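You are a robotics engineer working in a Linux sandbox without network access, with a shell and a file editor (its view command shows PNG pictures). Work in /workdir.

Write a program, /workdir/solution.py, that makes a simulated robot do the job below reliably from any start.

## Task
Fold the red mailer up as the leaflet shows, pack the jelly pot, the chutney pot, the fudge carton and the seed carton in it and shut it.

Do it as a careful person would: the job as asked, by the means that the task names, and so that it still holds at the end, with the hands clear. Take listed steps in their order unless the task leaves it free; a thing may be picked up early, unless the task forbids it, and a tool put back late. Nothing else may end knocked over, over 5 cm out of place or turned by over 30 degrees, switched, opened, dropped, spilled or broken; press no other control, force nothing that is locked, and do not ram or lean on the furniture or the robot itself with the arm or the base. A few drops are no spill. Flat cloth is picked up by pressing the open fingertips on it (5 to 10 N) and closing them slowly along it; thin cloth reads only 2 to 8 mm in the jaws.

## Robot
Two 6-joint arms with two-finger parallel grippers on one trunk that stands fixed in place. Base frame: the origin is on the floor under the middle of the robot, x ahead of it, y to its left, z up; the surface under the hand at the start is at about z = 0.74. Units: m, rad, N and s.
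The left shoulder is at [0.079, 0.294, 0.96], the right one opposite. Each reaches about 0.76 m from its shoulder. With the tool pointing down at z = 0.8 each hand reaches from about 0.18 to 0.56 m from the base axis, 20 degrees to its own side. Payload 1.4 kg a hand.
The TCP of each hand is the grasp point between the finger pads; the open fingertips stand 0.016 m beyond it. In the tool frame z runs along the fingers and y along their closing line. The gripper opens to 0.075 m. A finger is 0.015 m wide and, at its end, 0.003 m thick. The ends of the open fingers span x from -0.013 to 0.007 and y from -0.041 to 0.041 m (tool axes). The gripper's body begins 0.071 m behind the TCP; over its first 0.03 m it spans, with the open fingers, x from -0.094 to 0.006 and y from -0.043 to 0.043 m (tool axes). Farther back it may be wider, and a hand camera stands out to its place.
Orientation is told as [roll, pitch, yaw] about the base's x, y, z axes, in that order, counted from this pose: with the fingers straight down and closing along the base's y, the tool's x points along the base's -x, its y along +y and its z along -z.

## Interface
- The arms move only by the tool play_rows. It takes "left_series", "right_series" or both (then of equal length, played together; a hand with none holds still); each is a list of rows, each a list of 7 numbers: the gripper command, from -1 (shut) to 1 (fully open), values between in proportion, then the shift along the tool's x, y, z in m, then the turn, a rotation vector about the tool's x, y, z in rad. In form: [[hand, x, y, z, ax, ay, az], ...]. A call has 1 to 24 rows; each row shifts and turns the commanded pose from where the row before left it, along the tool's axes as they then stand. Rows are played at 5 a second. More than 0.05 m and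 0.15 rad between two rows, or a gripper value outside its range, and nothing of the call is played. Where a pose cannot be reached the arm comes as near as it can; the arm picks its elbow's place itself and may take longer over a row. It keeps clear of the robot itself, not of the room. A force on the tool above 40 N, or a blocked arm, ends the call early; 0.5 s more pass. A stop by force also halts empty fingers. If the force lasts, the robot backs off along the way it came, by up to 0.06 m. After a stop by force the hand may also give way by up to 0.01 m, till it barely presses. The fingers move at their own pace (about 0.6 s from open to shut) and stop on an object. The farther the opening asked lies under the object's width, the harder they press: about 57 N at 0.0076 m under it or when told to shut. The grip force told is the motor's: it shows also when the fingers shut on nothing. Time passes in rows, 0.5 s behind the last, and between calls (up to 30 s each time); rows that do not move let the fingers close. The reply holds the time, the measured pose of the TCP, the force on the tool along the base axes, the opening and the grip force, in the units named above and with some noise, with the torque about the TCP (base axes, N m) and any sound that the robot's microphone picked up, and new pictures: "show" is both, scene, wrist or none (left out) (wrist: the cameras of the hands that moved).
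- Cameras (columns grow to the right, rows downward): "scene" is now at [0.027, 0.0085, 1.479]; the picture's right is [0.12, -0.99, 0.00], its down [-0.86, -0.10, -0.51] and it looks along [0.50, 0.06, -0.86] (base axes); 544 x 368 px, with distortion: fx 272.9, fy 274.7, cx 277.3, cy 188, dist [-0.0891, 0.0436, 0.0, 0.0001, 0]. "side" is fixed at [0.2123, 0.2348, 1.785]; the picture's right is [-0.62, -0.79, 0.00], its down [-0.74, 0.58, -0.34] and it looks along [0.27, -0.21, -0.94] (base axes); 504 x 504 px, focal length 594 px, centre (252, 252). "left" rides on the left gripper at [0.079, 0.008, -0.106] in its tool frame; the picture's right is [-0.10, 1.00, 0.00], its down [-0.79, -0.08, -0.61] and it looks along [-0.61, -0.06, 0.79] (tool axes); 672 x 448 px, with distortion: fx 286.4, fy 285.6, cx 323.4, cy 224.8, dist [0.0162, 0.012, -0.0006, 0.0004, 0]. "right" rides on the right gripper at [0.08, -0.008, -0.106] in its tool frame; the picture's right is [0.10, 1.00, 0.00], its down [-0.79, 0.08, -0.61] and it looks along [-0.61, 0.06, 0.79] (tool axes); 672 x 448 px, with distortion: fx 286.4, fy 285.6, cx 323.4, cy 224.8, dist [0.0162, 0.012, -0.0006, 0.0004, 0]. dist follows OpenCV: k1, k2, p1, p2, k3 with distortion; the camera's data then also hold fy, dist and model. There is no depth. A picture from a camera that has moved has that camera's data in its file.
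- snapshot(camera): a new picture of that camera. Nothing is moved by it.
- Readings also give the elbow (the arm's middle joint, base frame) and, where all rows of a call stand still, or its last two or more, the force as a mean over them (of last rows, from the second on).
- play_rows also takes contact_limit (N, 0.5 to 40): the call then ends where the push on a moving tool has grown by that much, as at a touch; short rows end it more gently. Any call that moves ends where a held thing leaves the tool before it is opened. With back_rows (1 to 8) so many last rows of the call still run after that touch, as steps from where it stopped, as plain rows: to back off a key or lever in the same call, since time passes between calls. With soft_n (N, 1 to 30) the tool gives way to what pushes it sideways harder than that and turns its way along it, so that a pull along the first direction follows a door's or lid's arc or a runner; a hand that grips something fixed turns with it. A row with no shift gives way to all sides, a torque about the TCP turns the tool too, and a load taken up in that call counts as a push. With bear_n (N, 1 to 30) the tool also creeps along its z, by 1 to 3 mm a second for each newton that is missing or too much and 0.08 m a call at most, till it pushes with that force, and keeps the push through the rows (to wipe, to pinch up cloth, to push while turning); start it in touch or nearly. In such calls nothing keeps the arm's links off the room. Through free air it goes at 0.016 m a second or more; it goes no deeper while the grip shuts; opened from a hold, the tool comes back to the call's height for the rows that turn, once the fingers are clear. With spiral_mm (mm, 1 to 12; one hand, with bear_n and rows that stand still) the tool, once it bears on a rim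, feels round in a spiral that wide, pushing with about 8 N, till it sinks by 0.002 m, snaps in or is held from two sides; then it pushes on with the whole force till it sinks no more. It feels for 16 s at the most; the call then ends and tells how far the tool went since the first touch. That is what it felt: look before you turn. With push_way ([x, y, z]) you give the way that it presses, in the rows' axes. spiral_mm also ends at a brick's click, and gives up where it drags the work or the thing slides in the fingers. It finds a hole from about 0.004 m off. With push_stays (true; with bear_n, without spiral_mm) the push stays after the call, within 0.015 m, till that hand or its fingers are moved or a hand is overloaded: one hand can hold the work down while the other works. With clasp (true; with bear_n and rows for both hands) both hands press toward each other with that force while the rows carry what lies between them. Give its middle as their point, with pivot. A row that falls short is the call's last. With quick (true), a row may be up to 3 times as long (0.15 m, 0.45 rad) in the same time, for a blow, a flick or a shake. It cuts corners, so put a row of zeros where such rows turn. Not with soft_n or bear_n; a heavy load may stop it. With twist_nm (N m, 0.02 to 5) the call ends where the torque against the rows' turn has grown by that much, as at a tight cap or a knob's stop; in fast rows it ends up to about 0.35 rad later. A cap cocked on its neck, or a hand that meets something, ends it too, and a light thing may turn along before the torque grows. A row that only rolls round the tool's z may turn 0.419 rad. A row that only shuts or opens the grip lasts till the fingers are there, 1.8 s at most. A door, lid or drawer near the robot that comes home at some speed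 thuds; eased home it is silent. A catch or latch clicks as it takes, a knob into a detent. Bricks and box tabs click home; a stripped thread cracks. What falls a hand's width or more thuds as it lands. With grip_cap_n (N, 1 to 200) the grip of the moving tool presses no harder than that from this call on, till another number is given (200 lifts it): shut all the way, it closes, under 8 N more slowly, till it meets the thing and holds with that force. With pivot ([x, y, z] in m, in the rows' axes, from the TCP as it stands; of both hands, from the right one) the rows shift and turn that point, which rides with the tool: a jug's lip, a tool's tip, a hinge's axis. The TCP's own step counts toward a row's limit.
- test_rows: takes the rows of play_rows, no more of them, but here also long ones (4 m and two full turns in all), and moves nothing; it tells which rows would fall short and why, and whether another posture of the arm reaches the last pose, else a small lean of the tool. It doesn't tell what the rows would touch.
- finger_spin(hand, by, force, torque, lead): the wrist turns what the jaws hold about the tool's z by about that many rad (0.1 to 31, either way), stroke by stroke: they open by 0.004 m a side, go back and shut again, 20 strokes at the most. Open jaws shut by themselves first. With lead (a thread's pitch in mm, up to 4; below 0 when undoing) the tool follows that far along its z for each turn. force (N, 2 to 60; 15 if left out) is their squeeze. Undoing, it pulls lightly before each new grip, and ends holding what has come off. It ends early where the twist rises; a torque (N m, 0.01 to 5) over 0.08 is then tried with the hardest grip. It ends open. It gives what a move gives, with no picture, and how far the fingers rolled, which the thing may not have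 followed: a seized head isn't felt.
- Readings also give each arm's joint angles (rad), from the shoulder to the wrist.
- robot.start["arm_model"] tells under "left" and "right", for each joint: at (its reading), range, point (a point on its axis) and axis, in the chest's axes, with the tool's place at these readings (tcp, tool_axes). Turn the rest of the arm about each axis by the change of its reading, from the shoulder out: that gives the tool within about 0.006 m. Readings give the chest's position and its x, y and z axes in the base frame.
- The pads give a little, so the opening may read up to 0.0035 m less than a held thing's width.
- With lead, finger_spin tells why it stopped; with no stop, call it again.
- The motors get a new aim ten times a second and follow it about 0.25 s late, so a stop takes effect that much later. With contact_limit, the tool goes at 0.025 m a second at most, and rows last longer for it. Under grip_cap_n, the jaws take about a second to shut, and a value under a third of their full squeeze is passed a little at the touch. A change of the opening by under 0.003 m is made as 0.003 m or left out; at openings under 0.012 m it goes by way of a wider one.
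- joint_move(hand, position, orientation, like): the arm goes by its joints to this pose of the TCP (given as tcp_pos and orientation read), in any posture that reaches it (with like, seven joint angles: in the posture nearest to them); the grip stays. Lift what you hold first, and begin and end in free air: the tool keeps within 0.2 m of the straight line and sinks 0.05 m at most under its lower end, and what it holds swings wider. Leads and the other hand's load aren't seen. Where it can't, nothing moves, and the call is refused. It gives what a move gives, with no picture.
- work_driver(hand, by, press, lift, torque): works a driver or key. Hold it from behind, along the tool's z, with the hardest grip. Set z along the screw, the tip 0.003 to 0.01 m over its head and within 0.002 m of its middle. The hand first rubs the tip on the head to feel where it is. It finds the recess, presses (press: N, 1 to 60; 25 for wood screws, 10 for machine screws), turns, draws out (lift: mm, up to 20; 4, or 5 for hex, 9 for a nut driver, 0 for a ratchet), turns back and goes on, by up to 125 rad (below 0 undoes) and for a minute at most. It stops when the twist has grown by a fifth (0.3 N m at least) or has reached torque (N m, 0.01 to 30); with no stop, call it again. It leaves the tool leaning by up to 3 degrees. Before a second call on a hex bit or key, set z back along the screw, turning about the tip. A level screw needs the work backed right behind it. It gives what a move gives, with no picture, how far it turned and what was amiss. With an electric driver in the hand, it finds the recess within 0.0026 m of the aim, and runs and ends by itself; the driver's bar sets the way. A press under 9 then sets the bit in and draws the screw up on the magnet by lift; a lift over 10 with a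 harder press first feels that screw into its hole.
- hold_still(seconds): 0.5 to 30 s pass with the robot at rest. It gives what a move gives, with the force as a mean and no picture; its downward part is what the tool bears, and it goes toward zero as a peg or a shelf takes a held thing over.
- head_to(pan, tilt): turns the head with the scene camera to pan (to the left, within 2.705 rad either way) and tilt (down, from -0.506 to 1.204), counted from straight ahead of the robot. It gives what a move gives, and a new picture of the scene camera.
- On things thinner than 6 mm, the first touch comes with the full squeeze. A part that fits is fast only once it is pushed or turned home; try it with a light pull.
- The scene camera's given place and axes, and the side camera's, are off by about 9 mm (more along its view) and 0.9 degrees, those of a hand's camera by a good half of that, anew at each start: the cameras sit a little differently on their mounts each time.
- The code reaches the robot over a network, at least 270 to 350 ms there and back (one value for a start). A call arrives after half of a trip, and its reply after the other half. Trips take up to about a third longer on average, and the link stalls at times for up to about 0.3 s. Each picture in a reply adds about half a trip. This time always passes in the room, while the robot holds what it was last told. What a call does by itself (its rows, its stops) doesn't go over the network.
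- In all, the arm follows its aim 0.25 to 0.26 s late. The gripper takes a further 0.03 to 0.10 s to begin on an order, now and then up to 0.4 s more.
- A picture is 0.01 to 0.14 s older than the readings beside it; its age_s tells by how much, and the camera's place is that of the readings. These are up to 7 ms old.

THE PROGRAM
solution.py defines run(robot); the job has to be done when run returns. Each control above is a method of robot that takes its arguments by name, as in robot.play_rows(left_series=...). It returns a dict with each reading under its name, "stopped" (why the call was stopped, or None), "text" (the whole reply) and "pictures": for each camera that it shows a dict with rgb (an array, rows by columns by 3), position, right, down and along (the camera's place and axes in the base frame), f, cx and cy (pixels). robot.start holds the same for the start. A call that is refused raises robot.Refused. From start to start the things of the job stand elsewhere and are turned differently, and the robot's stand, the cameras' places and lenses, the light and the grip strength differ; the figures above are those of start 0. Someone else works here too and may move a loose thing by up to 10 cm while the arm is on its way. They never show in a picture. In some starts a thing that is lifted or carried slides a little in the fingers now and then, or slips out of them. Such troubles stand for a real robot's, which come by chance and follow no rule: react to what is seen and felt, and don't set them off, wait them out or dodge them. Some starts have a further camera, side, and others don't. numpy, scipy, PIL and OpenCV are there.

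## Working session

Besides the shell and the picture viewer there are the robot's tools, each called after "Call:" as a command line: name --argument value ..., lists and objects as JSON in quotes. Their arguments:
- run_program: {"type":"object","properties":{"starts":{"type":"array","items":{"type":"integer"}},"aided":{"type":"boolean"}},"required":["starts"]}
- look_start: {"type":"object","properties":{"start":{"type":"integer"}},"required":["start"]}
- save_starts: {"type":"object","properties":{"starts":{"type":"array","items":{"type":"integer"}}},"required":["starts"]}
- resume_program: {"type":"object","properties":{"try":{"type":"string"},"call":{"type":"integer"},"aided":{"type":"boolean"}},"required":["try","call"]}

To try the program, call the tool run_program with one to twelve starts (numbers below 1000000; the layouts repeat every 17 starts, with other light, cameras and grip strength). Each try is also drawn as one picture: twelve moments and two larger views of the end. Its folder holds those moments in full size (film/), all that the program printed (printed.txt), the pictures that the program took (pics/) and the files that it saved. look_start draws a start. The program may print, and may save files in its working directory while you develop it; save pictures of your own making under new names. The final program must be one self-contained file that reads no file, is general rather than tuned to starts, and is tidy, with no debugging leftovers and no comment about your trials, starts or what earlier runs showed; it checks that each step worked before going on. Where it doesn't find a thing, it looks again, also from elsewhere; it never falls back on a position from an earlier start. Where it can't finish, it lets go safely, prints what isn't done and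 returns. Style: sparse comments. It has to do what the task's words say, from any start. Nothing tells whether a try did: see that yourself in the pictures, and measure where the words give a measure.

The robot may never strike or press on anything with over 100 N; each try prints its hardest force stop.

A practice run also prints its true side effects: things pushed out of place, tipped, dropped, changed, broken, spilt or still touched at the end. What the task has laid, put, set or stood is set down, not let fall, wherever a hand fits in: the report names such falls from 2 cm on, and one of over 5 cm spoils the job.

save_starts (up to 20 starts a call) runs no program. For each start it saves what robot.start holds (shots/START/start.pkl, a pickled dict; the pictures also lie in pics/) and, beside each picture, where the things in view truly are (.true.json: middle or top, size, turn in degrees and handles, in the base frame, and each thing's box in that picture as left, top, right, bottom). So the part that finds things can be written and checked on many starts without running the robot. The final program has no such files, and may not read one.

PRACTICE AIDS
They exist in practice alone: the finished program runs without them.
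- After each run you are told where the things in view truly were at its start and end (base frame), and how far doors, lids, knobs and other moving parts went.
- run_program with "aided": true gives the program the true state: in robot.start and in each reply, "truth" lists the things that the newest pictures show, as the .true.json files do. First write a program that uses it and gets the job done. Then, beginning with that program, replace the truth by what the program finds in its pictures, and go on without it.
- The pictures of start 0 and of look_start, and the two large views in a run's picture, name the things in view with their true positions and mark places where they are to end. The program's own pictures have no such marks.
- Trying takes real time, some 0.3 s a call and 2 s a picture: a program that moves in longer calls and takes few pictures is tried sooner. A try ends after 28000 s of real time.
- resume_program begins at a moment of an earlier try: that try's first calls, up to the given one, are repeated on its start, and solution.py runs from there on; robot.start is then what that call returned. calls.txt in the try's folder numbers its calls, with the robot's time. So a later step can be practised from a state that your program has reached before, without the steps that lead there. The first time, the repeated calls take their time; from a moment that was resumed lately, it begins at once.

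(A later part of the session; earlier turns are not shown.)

Call:
run_program --starts '[9,14,0]' --aided true

```text
start 9: the program ran to its end; ended at 367 s after 199 calls; force stops 0; side effects: none; picture: runs/059_start9/film.png
truly, at the start (base frame, m): red mailer middle [0.377, -0.114, 0.741], turned -80.0 degrees; jelly pot middle [0.328, 0.328, 0.756], turned -15.0 degrees; red mailer inside top [0.381, -0.114, 0.743], turned -80.0 degrees; chutney pot middle [0.538, 0.393, 0.756], turned 62.0 degrees; fudge carton middle [0.326, -0.467, 0.75], turned 87.0 degrees; seed carton middle [0.398, -0.538, 0.749], turned -38.0 degrees; red mailer left front ear middle [0.27, -0.005, 0.741], turned to -0.0 degrees (shut 90.0, open 0.0); red mailer left wall top middle [0.349, 0.048, 0.741], turned to 0.0 degrees (shut 90.0, open 0.0); red mailer left inner wall middle [0.343, 0.079, 0.741], turned to 0.0 degrees (shut 90.0, open 0.0); red mailer left outer wall middle [0.354, 0.016, 0.741], turned to -0.0 degrees (shut 90.0, open 0.0); red mailer front wall middle [0.291, -0.13, 0.741], turned to 0.0 degrees (shut 90.0, open 0.0); red mailer left back ear middle [0.441, 0.025, 0.741], turned to 0.0 degrees (shut 90.0, open 0.0); red mailer right front ear middle [0.314, -0.253, 0.741], turned to -0.0 degrees (shut 90.0, open 0.0); red mailer right outer wall middle [0.4, -0.245, 0.741], turned to -0.0 degrees (shut 90.0, open 0.0); red mailer right wall top middle [0.406, -0.277, 0.741], turned to 0.0 degrees (shut 90.0, open 0.0); red mailer right inner wall middle [0.412, -0.308, 0.741], turned to 0.0 degrees (shut 90.0, open 0.0)
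truly, at the end (base frame, m): red mailer middle [0.385, -0.124, 0.741], turned -2.0 degrees; jelly pot middle [0.489, 0.446, 0.756], turned -2.0 degrees; red mailer inside top [0.385, -0.12, 0.743], turned -2.0 degrees; chutney pot middle [0.383, 0.443, 0.756], turned 75.0 degrees; fudge carton middle [0.326, -0.467, 0.75], turned 87.0 degrees; seed carton middle [0.398, -0.538, 0.749], turned -38.0 degrees; red mailer front wall middle [0.382, -0.209, 0.754], turned to 25.1 degrees (shut 90.0, open 0.0); red mailer tuck flap middle [0.392, 0.048, 0.904], turned to 0.4 degrees (shut 90.0, open 0.0); red mailer lid middle [0.39, 0.003, 0.835], turned to 6.4 degrees (shut 90.0, open 0.0); red mailer right front ear middle [0.508, -0.213, 0.753], turned to 0.3 degrees (shut 90.0, open 0.0); red mailer back wall middle [0.388, -0.047, 0.764], turned to 50.6 degrees (shut 90.0, open 0.0); red mailer right outer wall middle [0.518, -0.129, 0.742], turned to 0.0 degrees (shut 90.0, open 0.0); red mailer left lid wing middle [0.277, 0.008, 0.836], turned to 0.2 degrees (shut 90.0, open 0.0); red mailer left front ear middle [0.256, -0.203, 0.753], turned to 0.1 degrees (shut 90.0, open 0.0); red mailer right wall top middle [0.55, -0.13, 0.742], turned to -0.1 degrees (shut 90.0, open 0.0); red mailer right lid wing middle [0.503, -0.001, 0.836], turned to 0.5 degrees (shut 90.0, open 0.0)
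truly, parts that move: red mailer left front ear turns from 90 (shut) to 0 (open) degrees: -0 at the start, -0 to 0.1 on the way, 0.1 at the end; red mailer left wall top turns from 90 (shut) to 0 (open) degrees: 0 at the start, 0 to 0.1 on the way, 0 at the end; red mailer left inner wall turns from 90 (shut) to 0 (open) degrees: 0 at the start, 0 to 0 on the way, 0 at the end; red mailer left outer wall turns from 90 (shut) to 0 (open) degrees: -0 at the start, -0 to 0.9 on the way, 0 at the end; red mailer front wall turns from 90 (shut) to 0 (open) degrees: 0 at the start, 0 to 56.8 on the way, 25.1 at the end; red mailer left back ear turns from 90 (shut) to 0 (open) degrees: 0 at the start, 0 to 0.4 on the way, 0.4 at the end; red mailer right front ear turns from 90 (shut) to 0 (open) degrees: -0 at the start, -0 to 0.3 on the way, 0.3 at the end; red mailer right outer wall turns from 90 (shut) to 0 (open) degrees: -0 at the start, -0 to 0.9 on the way, 0 at the end
cal@1 room@58 drag@90 lid@109 front@141 back@169 end@199 | t 367 real 459 front=25 back=51 lid=6

start 14: the program ran to its end; ended at 175 s after 99 calls; force stops 0; side effects: none; picture: runs/059_start14/film.png
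truly, at the start (base frame, m): red mailer middle [0.342, 0.012, 0.741], turned -85.0 degrees; jelly pot middle [0.488, 0.517, 0.756], turned -53.0 degrees; red mailer inside top [0.346, 0.012, 0.743], turned -85.0 degrees; chutney pot middle [0.26, 0.367, 0.756], turned 62.0 degrees; fudge carton middle [0.232, -0.222, 0.75], turned 9.0 degrees; seed carton middle [0.521, -0.237, 0.749], turned 57.0 degrees; red mailer left inner wall middle [0.325, 0.208, 0.741], turned to 0.0 degrees (shut 90.0, open 0.0); red mailer left wall top middle [0.327, 0.176, 0.741], turned to 0.0 degrees (shut 90.0, open 0.0); red mailer left outer wall middle [0.33, 0.144, 0.741], turned to -0.0 degrees (shut 90.0, open 0.0); red mailer left front ear middle [0.244, 0.13, 0.741], turned to -0.0 degrees (shut 90.0, open 0.0); red mailer left back ear middle [0.417, 0.145, 0.741], turned to 0.0 degrees (shut 90.0, open 0.0); red mailer right inner wall middle [0.359, -0.184, 0.741], turned to 0.0 degrees (shut 90.0, open 0.0); red mailer left lid wing middle [0.507, 0.14, 0.741], turned to 0.0 degrees (shut 90.0, open 0.0); red mailer front wall middle [0.254, 0.004, 0.741], turned to 0.0 degrees (shut 90.0, open 0.0); red mailer right wall top middle [0.356, -0.153, 0.741], turned to 0.0 degrees (shut 90.0, open 0.0); red mailer back wall middle [0.43, 0.019, 0.741], turned to -0.0 degrees (shut 90.0, open 0.0)
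truly, at the end (base frame, m): red mailer middle [0.342, 0.012, 0.741], turned -85.0 degrees; jelly pot middle [0.488, 0.517, 0.756], turned -53.0 degrees; red mailer inside top [0.346, 0.012, 0.743], turned -85.0 degrees; chutney pot middle [0.398, 0.453, 0.756], turned 9.0 degrees; fudge carton middle [0.232, -0.222, 0.75], turned 9.0 degrees; seed carton middle [0.401, -0.443, 0.749], turned -23.0 degrees; red mailer left inner wall middle [0.325, 0.208, 0.741], turned to 0.0 degrees (shut 90.0, open 0.0); red mailer right inner wall middle [0.359, -0.184, 0.741], turned to 0.0 degrees (shut 90.0, open 0.0); dolly peg middle [0.281, -0.916, 0.748], turned -92.0 degrees; red mailer left wall top middle [0.327, 0.176, 0.741], turned to 0.0 degrees (shut 90.0, open 0.0)
truly, parts that move: red mailer left inner wall turns from 90 (shut) to 0 (open) degrees: 0 at the start, 0 to 0 on the way, 0 at the end; red mailer left wall top turns from 90 (shut) to 0 (open) degrees: 0 at the start, 0 to 0 on the way, 0 at the end; red mailer left outer wall turns from 90 (shut) to 0 (open) degrees: -0 at the start, -0 to -0 on the way, -0 at the end; red mailer left front ear turns from 90 (shut) to 0 (open) degrees: -0 at the start, -0 to -0 on the way, -0 at the end; red mailer left back ear turns from 90 (shut) to 0 (open) degrees: 0 at the start, 0 to 0 on the way, 0 at the end; red mailer right inner wall turns from 90 (shut) to 0 (open) degrees: 0 at the start, 0 to 0 on the way, 0 at the end; red mailer left lid wing turns from 90 (shut) to 0 (open) degrees: 0 at the start, 0 to 0 on the way, 0 at the end; red mailer front wall turns from 90 (shut) to 0 (open) degrees: 0 at the start, 0 to 0 on the way, 0 at the end
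cal@1 room@58 FAILED #99 Trouble('the goods cannot be moved out of the way') | t 174 real 185

start 0: the program ran to its end; ended at 378 s after 199 calls; force stops 0; side effects: none; picture: runs/059_start0/film.png
truly, at the start (base frame, m): red mailer middle [0.458, 0.014, 0.741], turned 86.0 degrees; jelly pot middle [0.567, 0.356, 0.756], turned -75.0 degrees; red mailer inside top [0.454, 0.014, 0.743], turned 86.0 degrees; chutney pot middle [0.376, 0.307, 0.756], turned 141.0 degrees; fudge carton middle [0.553, -0.221, 0.75], turned -166.0 degrees; seed carton middle [0.343, -0.291, 0.749], turned -130.0 degrees; red mailer right back ear middle [0.381, 0.146, 0.741], turned to 0.0 degrees (shut 90.0, open 0.0); red mailer right lid wing middle [0.291, 0.14, 0.741], turned to 0.0 degrees (shut 90.0, open 0.0); red mailer left lid wing middle [0.274, -0.086, 0.741], turned to 0.0 degrees (shut 90.0, open 0.0); red mailer left back ear middle [0.361, -0.105, 0.741], turned to 0.0 degrees (shut 90.0, open 0.0); red mailer right wall top middle [0.47, 0.178, 0.741], turned to 0.0 degrees (shut 90.0, open 0.0); red mailer right inner wall middle [0.473, 0.21, 0.741], turned to 0.0 degrees (shut 90.0, open 0.0); red mailer right outer wall middle [0.468, 0.146, 0.741], turned to -0.0 degrees (shut 90.0, open 0.0); red mailer back wall middle [0.37, 0.02, 0.741], turned to -0.0 degrees (shut 90.0, open 0.0); red mailer lid middle [0.284, 0.027, 0.741], turned to -0.0 degrees (shut 90.0, open 0.0); red mailer left wall top middle [0.445, -0.151, 0.741], turned to 0.0 degrees (shut 90.0, open 0.0)
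truly, at the end (base frame, m): red mailer middle [0.401, -0.016, 0.741], turned 4.0 degrees; jelly pot middle [0.39, 0.449, 0.756], turned -56.0 degrees; red mailer inside top [0.4, -0.012, 0.743], turned 4.0 degrees; chutney pot middle [0.417, 0.55, 0.756], turned 175.0 degrees; fudge carton middle [0.47, -0.524, 0.75], turned 152.0 degrees; seed carton middle [0.391, -0.447, 0.749], turned 157.0 degrees; red mailer front wall middle [0.407, -0.099, 0.756], turned to 30.4 degrees (shut 90.0, open 0.0); red mailer back wall middle [0.395, 0.068, 0.757], turned to 32.0 degrees (shut 90.0, open 0.0); red mailer lid middle [0.39, 0.136, 0.809], turned to 8.0 degrees (shut 90.0, open 0.0); red mailer left front ear middle [0.281, -0.107, 0.756], turned to 0.2 degrees (shut 90.0, open 0.0); red mailer right front ear middle [0.532, -0.089, 0.756], turned to 0.2 degrees (shut 90.0, open 0.0); red mailer left outer wall middle [0.268, -0.025, 0.742], turned to 0.8 degrees (shut 90.0, open 0.0); red mailer left back ear middle [0.269, 0.057, 0.756], turned to 0.2 degrees (shut 90.0, open 0.0); red mailer right outer wall middle [0.533, -0.006, 0.742], turned to 0.1 degrees (shut 90.0, open 0.0); red mailer right back ear middle [0.52, 0.076, 0.756], turned to 0.3 degrees (shut 90.0, open 0.0); red mailer left lid wing middle [0.277, 0.129, 0.81], turned to 0.2 degrees (shut 90.0, open 0.0)
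truly, parts that move: red mailer right back ear turns from 90 (shut) to 0 (open) degrees: 0 at the start, 0 to 0.3 on the way, 0.3 at the end; red mailer right lid wing turns from 90 (shut) to 0 (open) degrees: 0 at the start, 0 to 0.3 on the way, 0.3 at the end; red mailer left lid wing turns from 90 (shut) to 0 (open) degrees: 0 at the start, 0 to 0.3 on the way, 0.2 at the end; red mailer left back ear turns from 90 (shut) to 0 (open) degrees: 0 at the start, 0 to 0.2 on the way, 0.2 at the end; red mailer right wall top turns from 90 (shut) to 0 (open) degrees: 0 at the start, 0 to 0.1 on the way, 0.1 at the end; red mailer right inner wall turns from 90 (shut) to 0 (open) degrees: 0 at the start, 0 to 0 on the way, 0 at the end; red mailer right outer wall turns from 90 (shut) to 0 (open) degrees: -0 at the start, -0 to 0.7 on the way, 0.1 at the end; red mailer back wall turns from 90 (shut) to 0 (open) degrees: -0 at the start, -0 to 71.8 on the way, 32 at the end
cal@1 room@58 drag@124 lid@142 front@171 back@199 FAILED #199 Trouble('the left hand finds no free way') | t 378 real 457 front=30 back=32 lid=8
```

```bash
cd /workdir && ls && ls src tmp exp && wc -l src/*.py
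```

```text
__pycache__
cal.py
cal2.py
dev.py
exp
geo.py
mk.sh
mk2.sh
mont.py
pics
rect.py
runs
shots
solution.py
src
src_v1
start0
t1.py
t2.py
t3.py
tips.py
tmp
exp:
c1.py
c2.py
e1.py
e10.py
e11.py
e12.py
e13.py
e2.py
e3.py
e4.py
e5.py
e6.py
e7.py
e8.py
e9.py
x1.py
x10.py
x11.py
x12.py
x13.py
x14.py
x15.py
x16.py
x17.py
x2.py
x3.py
x4.py
x5.py
x6.py
x7.py
x8.py
x9.py
y1.py

src:
debug.py
drag.py
fold.py
goods.py
job.py
kin.py
lid.py
model.py
motion.py
pack.py
plan.py
scene.py
track.py
walls.py
xlib.py

tmp:
a.png
angs.py
aside.py
avg.png
b.png
c.png
cal3.py
cal_056_start1.pkl
cal_056_start3.pkl
cal_056_start9.pkl
cp.py
goods1.py
goods2.py
goods3.py
lay.py
lid.old.py
m.png
m0.png
m1.png
meas.pkl
meas.py
meas2.py
meas3.py
meas4.py
meas5.py
o1.txt
o3.txt
off_102.pkl
off_104.pkl
off_106.pkl
off_107.pkl
off_109.pkl
off_114.pkl
off_115.pkl
off_116.pkl
off_3.pkl
off_9.pkl
pack.old.py
plan1.py
show58.py
table1.py
top.py
v1.py
v2.py
v3.py
v4.py
v5.py
val.py
val2.py
walls.old.py
  108 src/debug.py
   84 src/drag.py
  144 src/fold.py
  140 src/goods.py
  125 src/job.py
  110 src/kin.py
    1 src/lid.py
  116 src/model.py
  135 src/motion.py
    1 src/pack.py
  126 src/plan.py
  120 src/scene.py
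  242 src/track.py
    1 src/walls.py
   84 src/xlib.py
 1537 total
```

```bash
cd /workdir && cat src/kin.py src/model.py
```

```text
import re

import numpy as np
import cv2
from scipy.sparse.csgraph import dijkstra
from scipy.spatial.transform import Rotation as Rot

R0 = np.diag([-1., 1., -1.])
SIDE = {'left': 1., 'right': -1.}
Q_LO = np.array([-2.583, -1.536, 0.035, -1.536, 0.035, -2.059])
Q_HI = np.array([3.019, 2.059, 3.054, 1.536, 3.107, 2.059])
# What the calibration finds: each camera's shift and turn on its mount, then its arm's errors (see fk).
OFF = {camera: np.zeros(18) for camera in ('left', 'right', 'scene', 'side')}
AS_TOLD = np.zeros(18)


def vec(*a):
    return np.array(a, float)


TABLE = .74
U, V, UP = np.eye(3)


def unit(v):
    v = np.asarray(v, float)
    return v / np.linalg.norm(v)


def rotv(v):
    return cv2.Rodrigues(np.asarray(v, float))[0]


def logr(R):
    return Rot.from_matrix(R).as_rotvec()


def rx(deg):
    return rotv([np.radians(deg), 0, 0])


def ry(deg):
    return rotv([0, np.radians(deg), 0])


def rz(deg):
    return rotv([0, 0, np.radians(deg)])


def wrap(a, half=np.pi):
    return (a + half) % (2 * half) - half


def arm_errors(hand, off):
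    """The true joint angles less their readings, and the turn and shift of the whole arm."""
    off = OFF[hand] if off is None else off
    foot, R = vec(.06, .3 * SIDE[hand], .96), rotv(off[15:])
    return off[6:12], R, foot - R @ foot + off[12:15]


def fk(hand, q, links=False, off=None):
    """The TCP pose for joint angles (one set or many), and on request each joint's place and axis."""
    s, (zero, R, t), out = SIDE[hand], arm_errors(hand, off), []
    pts = [(.06, .3 * s, .96), (.08, .3 * s, .96), (.08, .3 * s, 1.224), (.325, .3 * s, 1.284),
           (.399, .3 * s, 1.284), (.399, .3 * s, 1.284)]
    axes = [(0, 0, -s), (0, 1, 0), (0, 1, 0), (0, 1, 0), (0, 0, s), (-s, 0, 0)]
    for p, (x, y, z), d in zip(np.array(pts), axes, (q + zero - [0, 0, np.pi / 2, 0, np.pi / 2, 0]).T):
        K, at = np.array([[0, -z, y], [z, 0, -x], [-y, x, 0]]), R @ p + t
        R = R @ (np.eye(3) + np.sin(d)[..., None, None] * K + (1 - np.cos(d))[..., None, None] * (K @ K))
        t = at - R @ p
        out.append((R @ p + t, R @ vec(x, y, z)))
    pose = R @ vec(.5653, .3 * s, 1.24) + t, R @ np.array([[0, 0, 1.], [0, 1, 0], [-1, 0, 0]])
    return (*pose, out) if links else pose


def ik(hand, p, R, off=None):
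    """Joint angles for a TCP pose and the least room left to a joint's end (rad, below 0: out of reach)."""
    s, (zero, A, t) = SIDE[hand], arm_errors(hand, off)
    p, R = A.T @ (p - t), A.T @ R
    w = p + R @ vec(-.044, 0, -.1663) - vec(.06, .3 * s, .96)
    az = np.arctan2(w[1], w[0])
    T = rotv([0, 0, -az]) @ R
    z = T[:, 2]
    side = np.arcsin(np.clip(z[1], -1, 1))
    pitch = np.arctan2(-z[2], z[0])
    X = rotv([0, 0, -side]) @ rotv([0, -pitch, 0]) @ T[:, 1]
    roll = np.arctan2(X[2], X[1])
    r, h = np.hypot(w[0], w[1]) - .02 - .074 * np.cos(pitch), w[2] + .074 * np.sin(pitch)
    a, b, d = .264, np.hypot(.245, .06), np.hypot(r, h)
    over = max(0., d - (a + b))
    d = min(d, a + b - 1e-9)
    q2 = np.arctan2(r, h) - np.arccos(np.clip((a * a + d * d - b * b) / (2 * a * d), -1, 1))
    q3 = np.pi - np.arccos(np.clip((a * a + b * b - d * d) / (2 * a * b), -1, 1)) + np.arctan2(.06, .245)
    q = vec(-s * az, q2, q3, pitch - q2 - q3 + np.pi / 2, np.pi / 2 + s * side, -s * roll) - zero
    room = min((q - Q_LO).min(), (Q_HI - q).min(), q[2] - .45 - 10 * over)
    return q, room


def jacobian(hand, q, point):
    links = fk(hand, q, True)[2]
    return np.array([np.r_[np.cross(a, point - o), a] for o, a in links]).T


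KP = vec(80, 80, 80, 10, 10, 10)


def loaded(hand, p, R, point, force):
    """The command under which the soft arm stands at p, R while its point pushes with that force."""
    q = ik(hand, p, R)[0]
    return fk(hand, q + jacobian(hand, q, point)[:3].T @ force / KP)


# The mailer. Its frame: u to the right, v toward the lid, w up from the table.
CARD = .003


def _mirror(half):
    return half + [(-u, v) for u, v in reversed(half)]


def _panels():
    notch = [(10.5 * np.sin(a), -116.5 + 10.5 * np.cos(a)) for a in np.radians([15, 45, 70, 90])]
    corner = [(62 + 25 * np.cos(a), 259.5 + 25 * np.sin(a)) for a in np.radians([0, 22, 45, 68, 90])]
    ear = [(100, 62.5), (149, 62.5), (154, 66), (154, 99.5), (128.5, 113.5), (100, 115.5)]
    out = {'base': (None, (0, 59), (-1, 0), _mirror([(103, -59), (103, 59)])),
           'front': ('base', (0, -59), (-1, 0), _mirror(notch + [(100, -116.5), (100, -59)])),
           'back': ('base', (0, 59), (1, 0), _mirror([(100, 59), (100, 117.2)])),
           'lid': ('back', (0, 117.2), (1, 0), _mirror([(92, 117.2), (92, 232)])),
           'tuck': ('lid', (0, 232), (1, 0), _mirror([(87, 232)] + corner))}
    for s, n in ((1, 'R'), (-1, 'L')):
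        for name, parent, at, poly in (
                ('fear', 'front', 100, [(u, -v) for u, v in ear]),
                ('bear', 'back', 100, ear),
                ('outer', 'base', 103, [(103, -60.5), (161.2, -60.5), (161.2, 60.5), (103, 60.5)]),
                ('top', 'outer' + n, 161.2, [(161.2, -56.5), (168, -56.5), (168, 56.5), (161.2, 56.5)]),
                ('inner', 'top' + n, 168, [(168, -56), (222.5, -53.5), (222.5, 53.5), (168, 56)]),
                ('wing', 'lid', 92, [(92, 119.5), (102, 123), (112, 131), (122, 142), (133, 157), (140, 170),
                                     (140, 208), (92, 225)])):
            out[name + n] = (parent, (s * at, 0), (0, -s), [(s * u, v) for u, v in poly])
    table = {}
    for name, (parent, at, axis, poly) in out.items():
        poly = np.array(poly, float) / 1000
        if cv2.contourArea(poly.astype(np.float32), True) < 0:
            poly = poly[::-1]
        table[name] = (parent, vec(at[0] / 1000, at[1] / 1000, CARD / 2), vec(*axis, 0), poly)
    return table


PANELS = _panels()
NAMES = list(PANELS)
SLOTS = [np.array([(s * .093, t * .019), (s * .098, t * .019), (s * .098, t * .043), (s * .093, t * .043)])
         for s in (1, -1) for t in (1, -1)]


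def frames(ang):
    """Each panel's turn and shift from the flat blank, for hinge angles in degrees; the base can tip backward."""
    out = {}
    for name, (parent, at, axis, _) in PANELS.items():
        R, t = out.get(parent, (np.eye(3), np.zeros(3)))
        J = rotv(axis * np.radians(ang.get(name, 0.)))
        out[name] = (R @ J, t + R @ (at - J @ at))
    return out


def inside(poly, pts):
    a, b = poly, np.roll(poly, -1, 0)
    x, y = pts[:, :1], pts[:, 1:2]
    cross = ((a[:, 1] > y) != (b[:, 1] > y)) & (
        x < a[:, 0] + (y - a[:, 1]) * (b[:, 0] - a[:, 0]) / (b[:, 1] - a[:, 1] + 1e-12))
    return cross.sum(1) % 2 == 1


def _cut_edges(step=.004):
    """Points on the blank's cut edges: panel, place, outward normal."""
    rows = []
    loops = [(k, PANELS[n][3], 1) for k, n in enumerate(NAMES)]
    loops += [(0, p if cv2.contourArea(p.astype(np.float32), True) > 0 else p[::-1], -1) for p in SLOTS]
    for k, poly, sign in loops:
        for a, b in zip(poly, np.roll(poly, -1, 0)):
            size = np.linalg.norm(b - a)
            n = max(1, int(size / step))
            out = sign * vec(b[1] - a[1], a[0] - b[0]) / size
            for p in a + np.outer((np.arange(n) + .5) / n, b - a):
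                beyond = (p + .0007 * out)[None]
                if sign < 0 or not any(inside(PANELS[m][3], beyond)[0] for m in NAMES):
                    if not (abs(p[0]) > .22 and .017 < abs(p[1]) < .045):
                        rows.append((k, *p, *out))
    rows = np.array(rows)
    return rows[:, 0].astype(int), rows[:, 1:3], rows[:, 3:]


EDGE_PANEL, EDGE_AT, EDGE_OUT = _cut_edges()


def hidden(F, eye, pts, own):
    """Which points (mailer frame) another panel hides from the eye."""
    hid = np.zeros(len(pts), bool)
    for k, name in enumerate(NAMES):
        R, t = F[name]
        e, P = R.T @ (eye - t), (pts - t) @ R
        for w in (.0002, CARD - .0002):
            f = (w - e[2]) / (P[:, 2] - e[2] + 1e-12)
            sel = np.flatnonzero((f > 0) & (f < .999) & (own != k) & ~hid)
            if len(sel):
                hid[sel] = inside(PANELS[name][3], e[:2] + f[sel, None] * (P[sel, :2] - e[:2]))
    return hid


class Mailer:
    def __init__(self, o, yaw, ang=None):
        self.o, self.yaw, self.ang = np.array(o, float), float(yaw), {**dict.fromkeys(NAMES, 0.), **(ang or {})}
        self.R = rz(self.yaw)

    def moved(self, x=0., y=0., yaw=0., **hinges):
        return Mailer(self.o + (x, y, 0), self.yaw + yaw, {k: a + hinges.get(k, 0.) for k, a in self.ang.items()})

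    def world(self, pts):
        return self.o + np.asarray(pts, float) @ self.R.T

    def local(self, pts):
        return (np.asarray(pts, float) - self.o) @ self.R


def place(F, panel, flat):
    R, t = np.array([F[n][0] for n in NAMES]), np.array([F[n][1] for n in NAMES])
    return np.einsum('nij,nj->ni', R[panel], flat) + t[panel]
```

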